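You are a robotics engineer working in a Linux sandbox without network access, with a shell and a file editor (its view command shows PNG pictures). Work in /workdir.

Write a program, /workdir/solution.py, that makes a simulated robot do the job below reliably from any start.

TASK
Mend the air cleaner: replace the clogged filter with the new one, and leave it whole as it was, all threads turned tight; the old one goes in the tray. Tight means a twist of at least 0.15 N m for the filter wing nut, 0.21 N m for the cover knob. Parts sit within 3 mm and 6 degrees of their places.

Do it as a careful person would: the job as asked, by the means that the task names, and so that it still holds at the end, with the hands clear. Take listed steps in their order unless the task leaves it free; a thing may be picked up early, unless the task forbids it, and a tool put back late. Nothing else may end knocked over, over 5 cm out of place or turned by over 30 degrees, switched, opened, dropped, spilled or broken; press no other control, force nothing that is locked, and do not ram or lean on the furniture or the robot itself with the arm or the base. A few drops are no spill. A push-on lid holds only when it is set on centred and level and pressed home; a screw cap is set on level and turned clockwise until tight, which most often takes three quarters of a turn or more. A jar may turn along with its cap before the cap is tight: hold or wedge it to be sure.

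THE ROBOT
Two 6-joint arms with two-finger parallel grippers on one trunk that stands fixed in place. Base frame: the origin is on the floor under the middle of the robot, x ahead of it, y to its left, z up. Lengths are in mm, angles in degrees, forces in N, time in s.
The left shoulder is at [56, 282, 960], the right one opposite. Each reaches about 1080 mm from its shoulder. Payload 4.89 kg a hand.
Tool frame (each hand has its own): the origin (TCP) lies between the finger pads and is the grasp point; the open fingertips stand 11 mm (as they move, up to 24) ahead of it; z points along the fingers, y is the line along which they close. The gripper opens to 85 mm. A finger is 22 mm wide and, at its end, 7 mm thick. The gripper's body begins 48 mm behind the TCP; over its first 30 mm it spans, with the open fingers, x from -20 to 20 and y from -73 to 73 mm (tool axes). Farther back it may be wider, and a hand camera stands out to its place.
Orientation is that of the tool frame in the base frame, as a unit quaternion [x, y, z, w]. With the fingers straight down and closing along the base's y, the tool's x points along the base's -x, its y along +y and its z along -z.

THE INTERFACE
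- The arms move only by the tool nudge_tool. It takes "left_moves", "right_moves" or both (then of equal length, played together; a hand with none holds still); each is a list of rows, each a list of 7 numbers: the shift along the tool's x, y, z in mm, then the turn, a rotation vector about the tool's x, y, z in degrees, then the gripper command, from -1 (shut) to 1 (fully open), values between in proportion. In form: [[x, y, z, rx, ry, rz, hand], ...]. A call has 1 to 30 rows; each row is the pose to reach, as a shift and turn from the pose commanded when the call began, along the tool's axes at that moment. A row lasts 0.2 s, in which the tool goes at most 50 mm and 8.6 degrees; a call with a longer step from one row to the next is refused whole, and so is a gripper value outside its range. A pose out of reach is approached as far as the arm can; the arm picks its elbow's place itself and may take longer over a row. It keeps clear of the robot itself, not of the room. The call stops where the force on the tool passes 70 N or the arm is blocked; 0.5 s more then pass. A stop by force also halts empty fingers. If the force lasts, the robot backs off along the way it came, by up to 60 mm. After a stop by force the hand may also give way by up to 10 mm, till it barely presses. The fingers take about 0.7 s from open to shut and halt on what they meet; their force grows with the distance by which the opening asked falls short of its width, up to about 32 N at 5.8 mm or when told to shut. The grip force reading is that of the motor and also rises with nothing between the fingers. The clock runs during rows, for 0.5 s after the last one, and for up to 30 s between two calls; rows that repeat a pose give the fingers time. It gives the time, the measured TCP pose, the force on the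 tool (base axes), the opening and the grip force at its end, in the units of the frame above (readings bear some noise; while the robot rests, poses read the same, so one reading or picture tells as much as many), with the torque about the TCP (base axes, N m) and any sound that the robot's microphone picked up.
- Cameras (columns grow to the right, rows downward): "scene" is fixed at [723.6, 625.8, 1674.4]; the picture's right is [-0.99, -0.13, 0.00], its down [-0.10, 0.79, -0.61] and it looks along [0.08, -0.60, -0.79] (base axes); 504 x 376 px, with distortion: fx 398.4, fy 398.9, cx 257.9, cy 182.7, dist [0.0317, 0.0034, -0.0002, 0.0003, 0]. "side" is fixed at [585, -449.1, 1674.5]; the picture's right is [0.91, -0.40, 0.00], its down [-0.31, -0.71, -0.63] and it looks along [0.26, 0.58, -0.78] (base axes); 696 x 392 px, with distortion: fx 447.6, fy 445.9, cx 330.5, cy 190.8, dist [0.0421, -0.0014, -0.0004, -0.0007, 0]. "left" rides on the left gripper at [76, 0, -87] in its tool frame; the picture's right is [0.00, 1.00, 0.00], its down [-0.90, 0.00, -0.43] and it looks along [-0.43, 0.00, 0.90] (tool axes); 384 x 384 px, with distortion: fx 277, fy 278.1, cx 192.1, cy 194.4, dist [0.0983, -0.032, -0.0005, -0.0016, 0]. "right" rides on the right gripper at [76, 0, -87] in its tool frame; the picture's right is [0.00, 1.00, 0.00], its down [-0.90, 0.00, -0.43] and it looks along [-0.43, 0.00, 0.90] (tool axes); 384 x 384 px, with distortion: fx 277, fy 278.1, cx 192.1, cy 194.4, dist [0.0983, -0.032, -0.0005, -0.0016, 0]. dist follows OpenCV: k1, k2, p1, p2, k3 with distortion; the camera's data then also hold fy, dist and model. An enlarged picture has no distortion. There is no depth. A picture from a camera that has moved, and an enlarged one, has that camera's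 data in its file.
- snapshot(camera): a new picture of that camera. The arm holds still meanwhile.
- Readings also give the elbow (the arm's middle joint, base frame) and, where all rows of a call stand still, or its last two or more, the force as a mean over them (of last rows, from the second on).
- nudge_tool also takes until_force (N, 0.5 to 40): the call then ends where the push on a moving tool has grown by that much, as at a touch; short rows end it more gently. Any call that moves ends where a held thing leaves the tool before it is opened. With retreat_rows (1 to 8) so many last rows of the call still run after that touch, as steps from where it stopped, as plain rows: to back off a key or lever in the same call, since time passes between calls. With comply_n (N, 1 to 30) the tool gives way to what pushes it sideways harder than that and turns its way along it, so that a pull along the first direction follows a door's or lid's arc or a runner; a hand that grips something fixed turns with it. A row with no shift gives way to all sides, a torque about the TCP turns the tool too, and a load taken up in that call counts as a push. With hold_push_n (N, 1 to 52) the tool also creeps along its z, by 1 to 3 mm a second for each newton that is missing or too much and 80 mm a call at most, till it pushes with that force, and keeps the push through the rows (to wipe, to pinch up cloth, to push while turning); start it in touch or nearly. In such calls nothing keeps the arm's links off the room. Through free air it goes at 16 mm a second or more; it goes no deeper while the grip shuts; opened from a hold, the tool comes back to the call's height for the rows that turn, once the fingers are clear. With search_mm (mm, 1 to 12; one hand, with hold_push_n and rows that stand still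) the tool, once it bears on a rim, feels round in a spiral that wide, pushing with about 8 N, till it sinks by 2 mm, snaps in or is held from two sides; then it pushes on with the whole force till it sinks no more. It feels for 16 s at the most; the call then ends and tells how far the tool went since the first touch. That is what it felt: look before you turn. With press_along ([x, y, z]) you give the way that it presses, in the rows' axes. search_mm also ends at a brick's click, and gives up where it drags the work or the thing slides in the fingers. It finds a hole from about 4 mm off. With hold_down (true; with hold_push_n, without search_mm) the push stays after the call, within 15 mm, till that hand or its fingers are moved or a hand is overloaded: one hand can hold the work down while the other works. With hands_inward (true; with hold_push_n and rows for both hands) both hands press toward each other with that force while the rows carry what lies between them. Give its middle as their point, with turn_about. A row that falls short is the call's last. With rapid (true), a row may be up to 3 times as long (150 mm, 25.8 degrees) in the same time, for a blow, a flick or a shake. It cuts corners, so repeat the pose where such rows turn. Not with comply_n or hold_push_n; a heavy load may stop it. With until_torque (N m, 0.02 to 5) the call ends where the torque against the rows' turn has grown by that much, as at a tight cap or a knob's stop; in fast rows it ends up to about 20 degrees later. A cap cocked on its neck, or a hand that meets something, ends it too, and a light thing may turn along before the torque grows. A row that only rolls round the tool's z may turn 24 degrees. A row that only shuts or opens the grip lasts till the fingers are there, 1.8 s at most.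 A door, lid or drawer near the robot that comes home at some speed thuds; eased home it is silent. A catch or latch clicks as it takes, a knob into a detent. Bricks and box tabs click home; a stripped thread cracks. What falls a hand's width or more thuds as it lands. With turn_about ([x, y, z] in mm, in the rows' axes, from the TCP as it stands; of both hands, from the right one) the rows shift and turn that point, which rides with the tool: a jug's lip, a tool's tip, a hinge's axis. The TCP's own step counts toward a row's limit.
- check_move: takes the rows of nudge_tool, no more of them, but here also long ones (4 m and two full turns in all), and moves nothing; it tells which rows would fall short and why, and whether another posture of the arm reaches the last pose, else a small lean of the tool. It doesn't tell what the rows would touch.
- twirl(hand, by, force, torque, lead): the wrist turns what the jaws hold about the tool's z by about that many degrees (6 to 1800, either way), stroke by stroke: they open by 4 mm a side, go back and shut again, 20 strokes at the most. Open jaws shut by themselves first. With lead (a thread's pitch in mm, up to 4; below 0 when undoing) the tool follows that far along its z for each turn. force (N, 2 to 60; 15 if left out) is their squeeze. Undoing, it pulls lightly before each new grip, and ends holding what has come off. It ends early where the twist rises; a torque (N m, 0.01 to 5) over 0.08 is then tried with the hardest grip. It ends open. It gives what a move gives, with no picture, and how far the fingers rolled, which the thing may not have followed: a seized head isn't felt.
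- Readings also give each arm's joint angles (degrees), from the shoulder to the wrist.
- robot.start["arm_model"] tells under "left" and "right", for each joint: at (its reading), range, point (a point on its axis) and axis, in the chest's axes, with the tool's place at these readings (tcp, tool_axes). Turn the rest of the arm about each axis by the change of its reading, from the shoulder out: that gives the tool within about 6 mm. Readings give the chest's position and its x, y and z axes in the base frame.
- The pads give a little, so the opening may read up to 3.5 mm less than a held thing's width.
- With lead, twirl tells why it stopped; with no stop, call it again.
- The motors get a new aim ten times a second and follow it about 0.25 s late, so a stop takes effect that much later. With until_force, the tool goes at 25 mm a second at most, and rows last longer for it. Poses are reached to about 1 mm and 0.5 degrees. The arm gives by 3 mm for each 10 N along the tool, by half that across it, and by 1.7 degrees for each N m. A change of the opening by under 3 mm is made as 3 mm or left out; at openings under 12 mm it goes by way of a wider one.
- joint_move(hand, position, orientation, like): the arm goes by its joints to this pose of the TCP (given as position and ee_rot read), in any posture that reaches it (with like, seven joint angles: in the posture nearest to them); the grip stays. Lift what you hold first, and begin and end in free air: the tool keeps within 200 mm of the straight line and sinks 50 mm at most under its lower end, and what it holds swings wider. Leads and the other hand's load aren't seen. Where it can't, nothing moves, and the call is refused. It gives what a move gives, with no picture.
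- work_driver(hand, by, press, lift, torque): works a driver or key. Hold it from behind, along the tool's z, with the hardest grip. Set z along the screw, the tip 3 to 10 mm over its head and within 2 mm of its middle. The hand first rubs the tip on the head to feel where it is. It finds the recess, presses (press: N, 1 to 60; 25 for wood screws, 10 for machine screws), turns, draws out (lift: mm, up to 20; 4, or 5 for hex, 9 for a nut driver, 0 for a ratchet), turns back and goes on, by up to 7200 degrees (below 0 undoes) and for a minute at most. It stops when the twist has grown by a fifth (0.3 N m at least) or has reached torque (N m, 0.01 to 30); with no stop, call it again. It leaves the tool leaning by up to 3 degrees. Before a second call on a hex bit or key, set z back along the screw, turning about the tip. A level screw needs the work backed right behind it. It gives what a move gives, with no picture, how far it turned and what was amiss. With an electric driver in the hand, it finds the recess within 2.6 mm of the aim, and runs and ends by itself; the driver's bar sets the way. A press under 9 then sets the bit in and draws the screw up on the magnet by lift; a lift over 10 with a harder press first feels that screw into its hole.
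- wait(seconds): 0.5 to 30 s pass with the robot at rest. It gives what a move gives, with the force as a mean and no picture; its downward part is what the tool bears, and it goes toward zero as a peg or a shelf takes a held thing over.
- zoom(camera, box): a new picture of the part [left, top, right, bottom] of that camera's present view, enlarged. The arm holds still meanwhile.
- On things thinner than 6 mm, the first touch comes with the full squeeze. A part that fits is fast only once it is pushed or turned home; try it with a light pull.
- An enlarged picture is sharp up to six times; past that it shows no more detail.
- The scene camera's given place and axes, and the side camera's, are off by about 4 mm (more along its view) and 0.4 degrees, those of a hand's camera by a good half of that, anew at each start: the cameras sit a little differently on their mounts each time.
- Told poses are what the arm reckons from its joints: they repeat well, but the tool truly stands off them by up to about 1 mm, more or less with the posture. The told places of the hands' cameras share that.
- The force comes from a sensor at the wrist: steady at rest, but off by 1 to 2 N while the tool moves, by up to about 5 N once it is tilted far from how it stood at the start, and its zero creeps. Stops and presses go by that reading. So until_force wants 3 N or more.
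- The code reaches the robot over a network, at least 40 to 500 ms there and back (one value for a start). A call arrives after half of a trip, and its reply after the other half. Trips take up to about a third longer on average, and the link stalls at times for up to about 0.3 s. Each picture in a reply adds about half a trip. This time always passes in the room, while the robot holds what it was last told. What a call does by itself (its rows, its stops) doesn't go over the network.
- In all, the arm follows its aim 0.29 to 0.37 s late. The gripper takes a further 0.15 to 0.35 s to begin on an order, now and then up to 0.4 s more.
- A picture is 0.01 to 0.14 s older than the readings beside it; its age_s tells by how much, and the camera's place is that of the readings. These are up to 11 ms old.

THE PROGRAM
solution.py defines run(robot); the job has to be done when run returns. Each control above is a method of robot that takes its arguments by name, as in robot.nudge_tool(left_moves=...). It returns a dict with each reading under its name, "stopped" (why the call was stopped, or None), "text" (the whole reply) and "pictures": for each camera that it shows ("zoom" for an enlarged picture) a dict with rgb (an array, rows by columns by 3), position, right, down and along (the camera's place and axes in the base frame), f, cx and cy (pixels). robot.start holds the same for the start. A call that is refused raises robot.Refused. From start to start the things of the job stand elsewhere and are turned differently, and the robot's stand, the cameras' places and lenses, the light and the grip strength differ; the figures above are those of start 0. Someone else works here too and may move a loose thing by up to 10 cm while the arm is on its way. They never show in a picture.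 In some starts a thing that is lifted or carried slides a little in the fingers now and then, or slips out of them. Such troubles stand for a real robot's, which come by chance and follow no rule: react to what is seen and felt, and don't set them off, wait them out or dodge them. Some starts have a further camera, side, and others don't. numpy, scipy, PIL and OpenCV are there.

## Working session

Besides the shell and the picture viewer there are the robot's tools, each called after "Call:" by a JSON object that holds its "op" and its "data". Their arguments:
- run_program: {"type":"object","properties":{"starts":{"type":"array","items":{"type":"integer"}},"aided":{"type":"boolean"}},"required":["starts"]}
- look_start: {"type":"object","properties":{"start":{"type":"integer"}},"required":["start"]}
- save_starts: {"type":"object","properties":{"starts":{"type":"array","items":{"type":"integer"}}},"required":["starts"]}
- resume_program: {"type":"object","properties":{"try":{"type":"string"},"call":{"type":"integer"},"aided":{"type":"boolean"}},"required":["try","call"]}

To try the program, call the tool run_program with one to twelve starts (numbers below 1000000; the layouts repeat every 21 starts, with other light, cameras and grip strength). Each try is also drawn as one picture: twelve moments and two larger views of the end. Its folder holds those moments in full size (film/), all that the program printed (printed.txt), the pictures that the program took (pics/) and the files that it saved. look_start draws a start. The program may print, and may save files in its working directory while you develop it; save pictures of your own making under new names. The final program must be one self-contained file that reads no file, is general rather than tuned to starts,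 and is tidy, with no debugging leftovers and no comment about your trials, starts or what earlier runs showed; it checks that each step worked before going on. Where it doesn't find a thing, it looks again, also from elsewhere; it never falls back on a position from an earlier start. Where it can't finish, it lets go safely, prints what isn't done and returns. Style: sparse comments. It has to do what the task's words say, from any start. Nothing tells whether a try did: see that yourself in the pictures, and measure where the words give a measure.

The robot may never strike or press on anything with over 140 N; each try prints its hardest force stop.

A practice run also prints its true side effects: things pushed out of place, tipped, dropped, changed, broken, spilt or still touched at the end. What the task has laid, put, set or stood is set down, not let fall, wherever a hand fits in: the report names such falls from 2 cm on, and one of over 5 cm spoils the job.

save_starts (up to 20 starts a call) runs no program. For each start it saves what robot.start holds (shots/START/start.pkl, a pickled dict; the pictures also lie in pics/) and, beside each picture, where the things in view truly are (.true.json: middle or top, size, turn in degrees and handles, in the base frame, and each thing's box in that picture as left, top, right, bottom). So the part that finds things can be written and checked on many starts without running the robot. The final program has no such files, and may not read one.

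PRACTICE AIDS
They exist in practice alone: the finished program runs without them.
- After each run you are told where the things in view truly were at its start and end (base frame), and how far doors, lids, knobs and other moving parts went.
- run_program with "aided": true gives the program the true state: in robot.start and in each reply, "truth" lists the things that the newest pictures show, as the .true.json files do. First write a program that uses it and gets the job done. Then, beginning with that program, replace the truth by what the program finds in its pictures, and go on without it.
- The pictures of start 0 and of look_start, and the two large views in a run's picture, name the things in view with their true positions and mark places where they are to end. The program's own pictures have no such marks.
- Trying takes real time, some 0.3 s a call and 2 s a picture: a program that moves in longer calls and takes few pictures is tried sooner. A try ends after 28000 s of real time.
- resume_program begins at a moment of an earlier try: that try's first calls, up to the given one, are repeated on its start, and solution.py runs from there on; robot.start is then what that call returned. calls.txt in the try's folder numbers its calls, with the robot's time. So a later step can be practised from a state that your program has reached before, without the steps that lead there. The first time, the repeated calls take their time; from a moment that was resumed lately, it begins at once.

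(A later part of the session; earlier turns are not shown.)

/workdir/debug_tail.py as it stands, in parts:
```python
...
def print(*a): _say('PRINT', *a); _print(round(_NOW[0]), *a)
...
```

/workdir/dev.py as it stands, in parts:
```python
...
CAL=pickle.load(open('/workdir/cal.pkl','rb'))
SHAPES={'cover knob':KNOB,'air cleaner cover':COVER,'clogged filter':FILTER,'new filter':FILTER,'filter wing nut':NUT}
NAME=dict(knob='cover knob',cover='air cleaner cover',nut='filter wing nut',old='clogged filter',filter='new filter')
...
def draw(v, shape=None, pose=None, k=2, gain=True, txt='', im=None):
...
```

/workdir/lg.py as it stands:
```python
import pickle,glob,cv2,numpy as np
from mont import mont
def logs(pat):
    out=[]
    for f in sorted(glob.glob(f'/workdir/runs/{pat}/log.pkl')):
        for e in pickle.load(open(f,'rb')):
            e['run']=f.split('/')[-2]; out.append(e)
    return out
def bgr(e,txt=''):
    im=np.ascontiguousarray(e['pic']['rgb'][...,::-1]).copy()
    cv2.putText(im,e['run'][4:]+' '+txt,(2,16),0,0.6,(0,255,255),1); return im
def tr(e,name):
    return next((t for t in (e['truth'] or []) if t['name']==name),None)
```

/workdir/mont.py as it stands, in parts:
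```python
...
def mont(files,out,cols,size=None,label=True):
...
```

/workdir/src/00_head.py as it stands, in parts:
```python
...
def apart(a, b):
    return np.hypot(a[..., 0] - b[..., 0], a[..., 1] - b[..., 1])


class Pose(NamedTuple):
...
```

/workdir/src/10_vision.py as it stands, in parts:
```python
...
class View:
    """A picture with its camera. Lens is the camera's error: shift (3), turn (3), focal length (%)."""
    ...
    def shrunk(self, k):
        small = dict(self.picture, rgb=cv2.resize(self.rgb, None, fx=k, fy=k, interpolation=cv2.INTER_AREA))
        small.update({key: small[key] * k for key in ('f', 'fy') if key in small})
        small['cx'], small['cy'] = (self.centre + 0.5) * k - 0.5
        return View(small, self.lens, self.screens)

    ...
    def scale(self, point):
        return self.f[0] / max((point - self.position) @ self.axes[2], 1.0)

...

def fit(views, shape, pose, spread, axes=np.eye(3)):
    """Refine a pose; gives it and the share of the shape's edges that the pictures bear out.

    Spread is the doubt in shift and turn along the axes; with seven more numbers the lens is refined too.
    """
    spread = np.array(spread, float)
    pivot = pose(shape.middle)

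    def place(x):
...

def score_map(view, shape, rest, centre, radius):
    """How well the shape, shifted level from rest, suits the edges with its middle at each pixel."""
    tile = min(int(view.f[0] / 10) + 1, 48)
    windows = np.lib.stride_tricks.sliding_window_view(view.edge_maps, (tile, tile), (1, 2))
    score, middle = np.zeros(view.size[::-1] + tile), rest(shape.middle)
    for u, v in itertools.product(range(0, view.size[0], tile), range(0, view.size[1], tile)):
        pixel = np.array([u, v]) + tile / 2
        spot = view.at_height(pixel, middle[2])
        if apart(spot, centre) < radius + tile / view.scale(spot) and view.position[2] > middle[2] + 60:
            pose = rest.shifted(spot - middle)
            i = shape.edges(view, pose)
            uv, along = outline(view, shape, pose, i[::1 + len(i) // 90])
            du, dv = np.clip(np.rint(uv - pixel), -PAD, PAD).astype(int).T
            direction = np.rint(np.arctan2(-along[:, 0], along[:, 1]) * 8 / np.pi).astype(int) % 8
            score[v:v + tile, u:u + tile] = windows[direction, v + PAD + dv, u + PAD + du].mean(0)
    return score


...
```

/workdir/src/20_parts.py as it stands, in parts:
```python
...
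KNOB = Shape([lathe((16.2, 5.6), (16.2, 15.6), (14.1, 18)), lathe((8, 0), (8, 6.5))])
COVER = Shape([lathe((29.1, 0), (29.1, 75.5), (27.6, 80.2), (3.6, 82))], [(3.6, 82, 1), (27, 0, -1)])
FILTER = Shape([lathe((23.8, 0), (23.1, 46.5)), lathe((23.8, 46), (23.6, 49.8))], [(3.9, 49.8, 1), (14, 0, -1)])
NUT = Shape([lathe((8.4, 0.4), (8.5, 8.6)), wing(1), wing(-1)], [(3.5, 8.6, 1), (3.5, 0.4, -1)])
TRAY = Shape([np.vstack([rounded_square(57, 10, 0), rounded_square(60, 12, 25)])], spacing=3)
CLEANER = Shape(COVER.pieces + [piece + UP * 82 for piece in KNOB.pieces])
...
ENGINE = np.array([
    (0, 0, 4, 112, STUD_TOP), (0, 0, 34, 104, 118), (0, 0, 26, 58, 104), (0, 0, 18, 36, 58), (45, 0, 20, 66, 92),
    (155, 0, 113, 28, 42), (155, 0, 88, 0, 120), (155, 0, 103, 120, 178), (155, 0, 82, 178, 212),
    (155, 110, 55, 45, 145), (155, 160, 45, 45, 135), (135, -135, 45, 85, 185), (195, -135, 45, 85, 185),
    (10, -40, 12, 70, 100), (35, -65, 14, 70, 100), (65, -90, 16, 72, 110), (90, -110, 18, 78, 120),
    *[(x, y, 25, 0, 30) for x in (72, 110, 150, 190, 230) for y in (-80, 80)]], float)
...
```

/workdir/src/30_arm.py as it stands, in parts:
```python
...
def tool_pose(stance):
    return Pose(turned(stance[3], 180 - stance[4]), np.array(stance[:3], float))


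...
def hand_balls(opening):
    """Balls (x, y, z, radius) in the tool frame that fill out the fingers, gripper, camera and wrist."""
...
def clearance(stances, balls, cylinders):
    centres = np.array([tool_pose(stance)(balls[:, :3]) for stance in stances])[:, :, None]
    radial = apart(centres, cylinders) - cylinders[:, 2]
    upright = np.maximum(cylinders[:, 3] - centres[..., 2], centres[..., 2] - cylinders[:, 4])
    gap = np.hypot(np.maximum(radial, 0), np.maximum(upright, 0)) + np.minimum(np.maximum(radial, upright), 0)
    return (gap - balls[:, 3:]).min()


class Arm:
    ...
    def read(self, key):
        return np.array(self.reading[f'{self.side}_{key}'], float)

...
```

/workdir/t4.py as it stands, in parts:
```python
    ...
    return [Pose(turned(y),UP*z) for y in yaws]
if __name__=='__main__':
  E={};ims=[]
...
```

View /workdir/v/a.png

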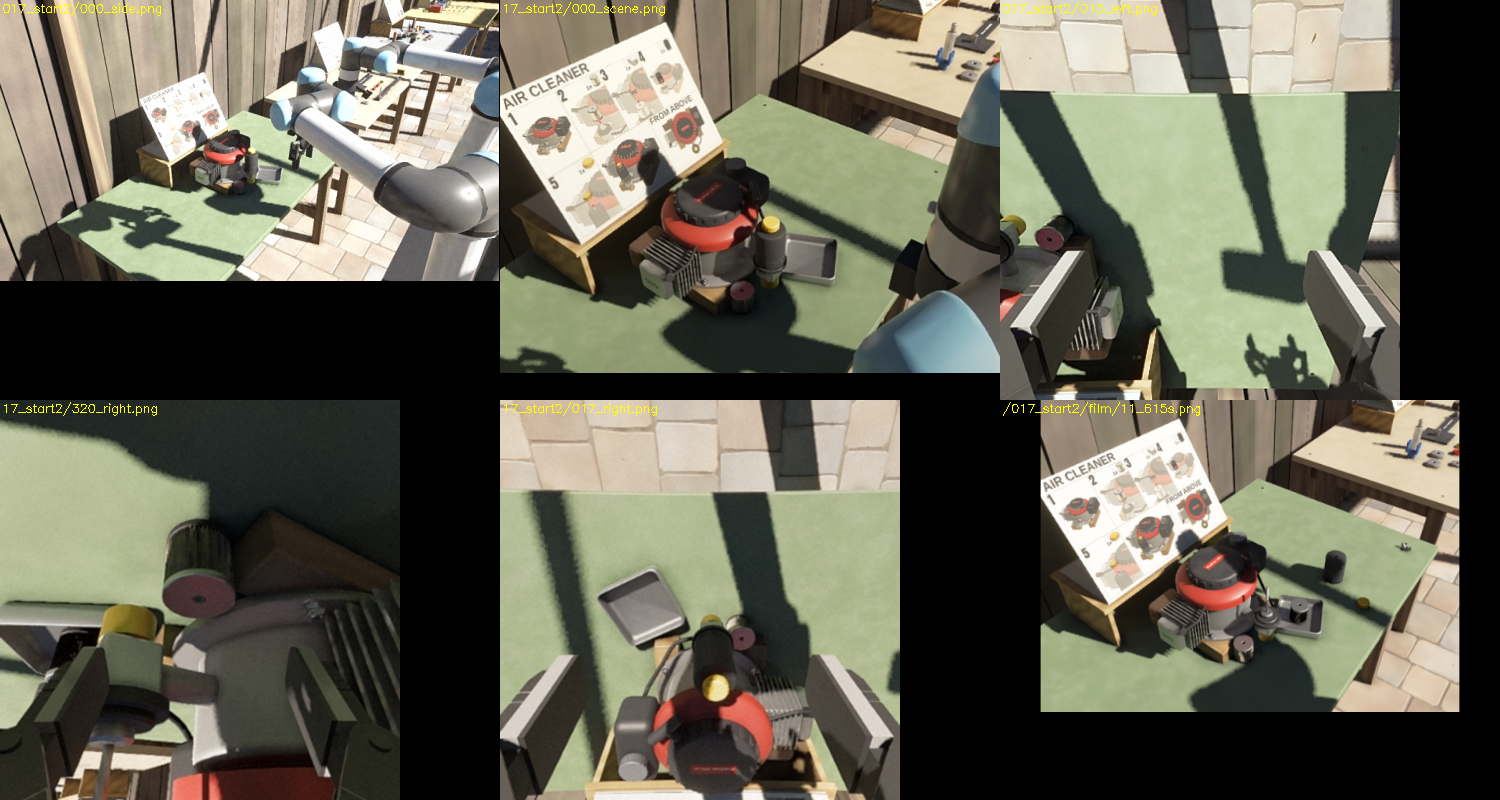

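```bash
cd /workdir && cat > t9.py <<'E'
exec(open('dev.py').read())
stud=np.array([820.9,-149.3,740.6])
eng=ENGINE+[stud[0],stud[1],0,stud[2],stud[2]]
for s in ([843.4,-86.7,797.8,-60,30],[845.2,-90.3,790.4,-60,30]):
    s=np.array(s); B=hand_balls(72); out=[]
    for b in B:
        for j,c in enumerate(eng):
            out.append((clearance([s],b[None],c[None]),b,ENGINE[j],tool_pose(s)(b[:3])-stud))
    for o in sorted(out,key=lambda o:o[0])[:6]: print(np.round(o[0],1),*o[1:])
    print()
E
python3 t9.py; grep -m1 -A3 "stopped in row" runs/017_start2/trace.txt | cut -c1-400; grep -rh "commanded pose no" runs/01[0-6]*/printed.txt | head -2 | cut -c1-600; cat eng.py | head -40
```

```text
5.2 [ -6.   -40.    10.04   5.5 ] [  0.   0.  26.  58. 104.] [-7.03 33.75 51.5 ]
5.5 [-6.   40.   10.04  5.5 ] [155.   0. 113.  28.  42.] [62.25 73.75 51.5 ]
7.8 [ -6.   -40.     0.04   5.5 ] [  0.   0.  26.  58. 104.] [-9.53 38.08 60.16]
10.0 [ 6.   40.   10.04  5.5 ] [72. 80. 25.  0. 30.] [57.05 82.75 45.5 ]
10.1 [ 6.   40.   10.04  5.5 ] [155.   0. 113.  28.  42.] [57.05 82.75 45.5 ]
11.0 [ -6.   -40.    10.04   5.5 ] [ 0.  0. 18. 36. 58.] [-7.03 33.75 51.5 ]

-2.7 [-6.   40.   10.04  5.5 ] [155.   0. 113.  28.  42.] [64.05 70.15 44.1 ]
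2.6 [ 6.   40.   10.04  5.5 ] [72. 80. 25.  0. 30.] [58.85 79.15 38.1 ]
5.2 [ -6.   -40.     0.04   5.5 ] [  0.   0.  26.  58. 104.] [-7.73 34.48 52.76]
6.0 [ 6.   40.   10.04  5.5 ] [155.   0. 113.  28.  42.] [58.85 79.15 38.1 ]
7.1 [-6.   40.    0.04  5.5 ] [155.   0. 113.  28.  42.] [61.55 74.48 52.76]
7.1 [ -6.   -40.    10.04   5.5 ] [ 0.  0. 18. 36. 58.] [-5.23 30.15 44.1 ]

  34.1     play r 15 [ 821.1 -147.7  960.5 -120.     0. ] at [ 820.9 -147.1  976.6] -120 w 0.0 Fz 1.3 Mz 0.0 {'until_force': 4} stopped in row 12 (right hand): the force on the tool changed by as much as was asked; the commanded pose now lies on the row's line, as far along as 
  35.1     play r 1 [ 821.1 -147.7  997.6 -120.     0. ] at [ 821.7 -148.1  997.2] -120 w 0.0 Fz -0.3 Mz 0.0  
  35.1 STUD [ 820.9 -149.3  740.6] 357 [2.75, -2.12, 7.33, 0.45, 0.63, -0.34, -0.01]
  35.1 > lift_off knob
from dev import *
CAL=pickle.load(open('cal.pkl','rb'))
ENG=[(0,0,33,845,853),(0,0,29,853,952),(0,0,24,790,845),(0,0,16,765,790),(35,0,20,795,835),(170,0,115,860,920),(170,0,88,920,950),(170,0,125,768,782),(170,0,90,740,860),
(60,85,26,740,770),(60,-85,26,740,770),(150,150,50,780,880),(150,205,45,780,880),(140,-140,50,820,920),(210,-140,50,820,920)]
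def ov(e,v,K,k=2):
    im=draw(v,None,None,None,k)
    for x,y,r,z0,z1 in ENG:
        for z,c in ((z0,(255,128,0)),(z1,(0,0,255))):
            p=v.project(ring(r,z,48)+[K[0]+x,K[1]+y,0])*k
            cv2.polylines(im,[np.int32(p*16)],True,c,1,cv2.LINE_AA,4)
    return im
ims=[]
for run,tag in (('015_start21','survey'),('015_start26','parts'),('015_start23','survey'),('014_start4','table')):
    L=logs(run); K=[tr(e,'cover knob') for e in L if tr(e,'cover knob')][0]['centre']
    for e in [e for e in L if e['tag']==tag][:2]:
        if len(ims)<6 and not (tag=='parts' and e['at'][2]<950): ims.append(ov(e,View(e['pic'],CAL[run][:7]),K))
mont(ims,'v/a.png',3,(620,620))
```

```bash
cd /workdir && cat > lk.py <<'E'
exec(open('/workdir/dev.py').read())
SH={'knob':KNOB,'cover':COVER,'clogged filter':FILTER,'new filter':FILTER,'wing nut':NUT,'tray':TRAY,'air cleaner':CLEANER}
def load(run): return pickle.load(open(f'/workdir/runs/{run}/log.pkl','rb'))
def vw(e): return View(e['pic'],e['lens'],e['screens'])
def show(e,txt='',over=True):
    v=vw(e)
    if 'pose' in e and over: return draw(v,SH[e['name']],Pose(*e['pose']),txt=txt+f" q{e['q']:.2f}")
    return draw(v,txt=txt)
if __name__=='__main__':
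    import sys
    ims=[]; cache={}
    for a in sys.argv[3:]:
        run,ids=a.split(':'); L=cache.setdefault(run,load(run))
        for i in ids.split(','): ims.append(show(L[int(i.rstrip('r'))],run[4:].replace('start','s')+'#'+i,not i.endswith('r')))
    mont(ims,'/workdir/v/a.png',int(sys.argv[1]),(int(sys.argv[2]),)*2)
E
python3 lk.py 4 380 017_start1:12,25,27,25r 017_start2:23,25,25r 017_start0:$(grep -m1 -oP 'inspect#\K\d+(?=.*tray.*q 0.[4-9])' runs/017_start0/trace.txt); python3 - <<'E'
import pickle
L=pickle.load(open('/workdir/runs/017_start1/log.pkl','rb')); print(L[25]['truth']['tray']); print(L[43]['truth']['air cleaner cover'])
E
```

```text
{'name': 'tray', 'centre': [860.0, -160.0, 752.0], 'size': [120.0, 120.0, 25.0], 'yaw': -90.0, 'tilt': 0, 'foot_top_z': [740.0, 765.0]}
{'name': 'air cleaner cover', 'centre': [846.0, 340.0, 769.0], 'size': [58.0, 58.0, 82.0], 'yaw': -126.0, 'tilt': 90, 'foot_top_z': [735.0, 803.0]}
```

View /workdir/v/a.png

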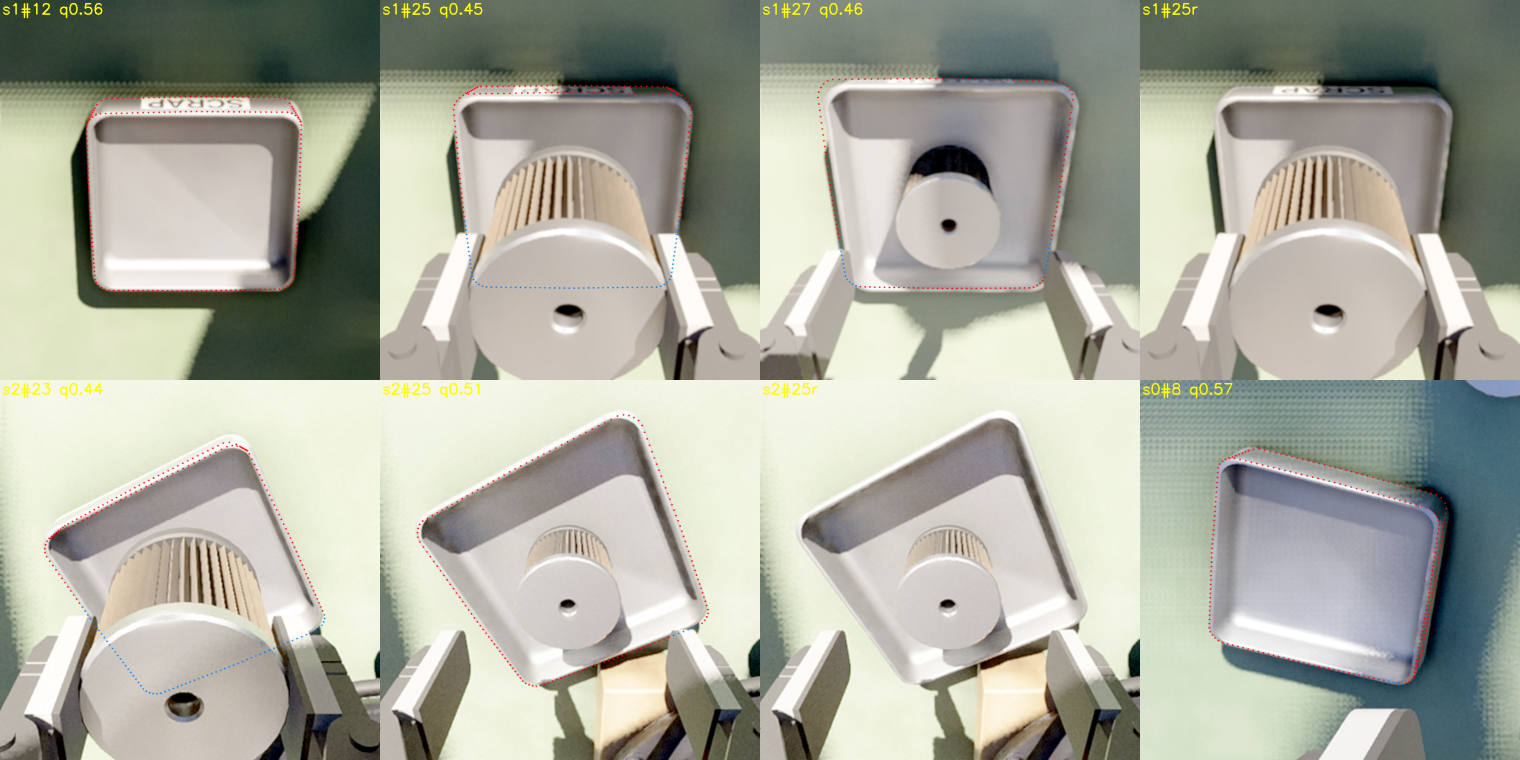

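```bash
cd /workdir && cat > t10.py <<'E'
exec(open('lk.py').read())
src=open('src/10_vision.py').read()
import re
for lo,k in ((0.45,1),(1.2,1),(1.2,0.5),(1.8,0.5)):
    exec(src[src.index('def fit('):src.index('def score_map')].replace('0.45, 6',f'{lo}, 6'))
    T,F=[],[]
    for run in ('017_start0','017_start1','017_start2'):
        for e in load(run):
            if e['tag']=='inspect' and e['name']=='tray':
                v=vw(e); 
                if k<1 and v.scale(e['pose'][1])>1: v=v.shrunk(1/v.scale(e['pose'][1]))
                p,q=fit([v],TRAY,Pose(*e['pose']),[5,5,.1,.1,.1,10])
                t=e['truth'].get('tray')
                (T if t and apart(p.t,np.array(t['centre']))<10 else F).append(round(q,2))
    print(lo,k,T,F)
E
python3 t10.py
```

```text
Traceback (most recent call last):
  File "/workdir/t10.py", line 1, in <module>
    exec(open('lk.py').read())
    ~~~~^^^^^^^^^^^^^^^^^^^^^^
  File "<string>", line 15, in <module>
IndexError: list index out of range
```

```bash
cd /workdir && sed -i "s/^if __name__=='__main__':/import sys\nif sys.argv[0].endswith('lk.py'):/" lk.py && python3 t10.py
```

```text
0.45 1 [0.6, 0.48, 0.44, 0.46, 0.33, 0.54] [0.14, 0.24, 0.25, 0.57, 0.13, 0.18, 0.12]
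1.2 1 [0.75, 0.74, 0.68, 0.69, 0.64, 0.78] [0.26, 0.37, 0.35, 0.73, 0.25, 0.27, 0.25]
1.2 0.5 [0.72, 0.72, 0.7, 0.66, 0.61, 0.79] [0.29, 0.34, 0.34, 0.67, 0.27, 0.29, 0.2]
1.8 0.5 [0.82, 0.79, 0.82, 0.73, 0.76, 0.84] [0.36, 0.41, 0.36, 0.79, 0.29, 0.3, 0.26]
```

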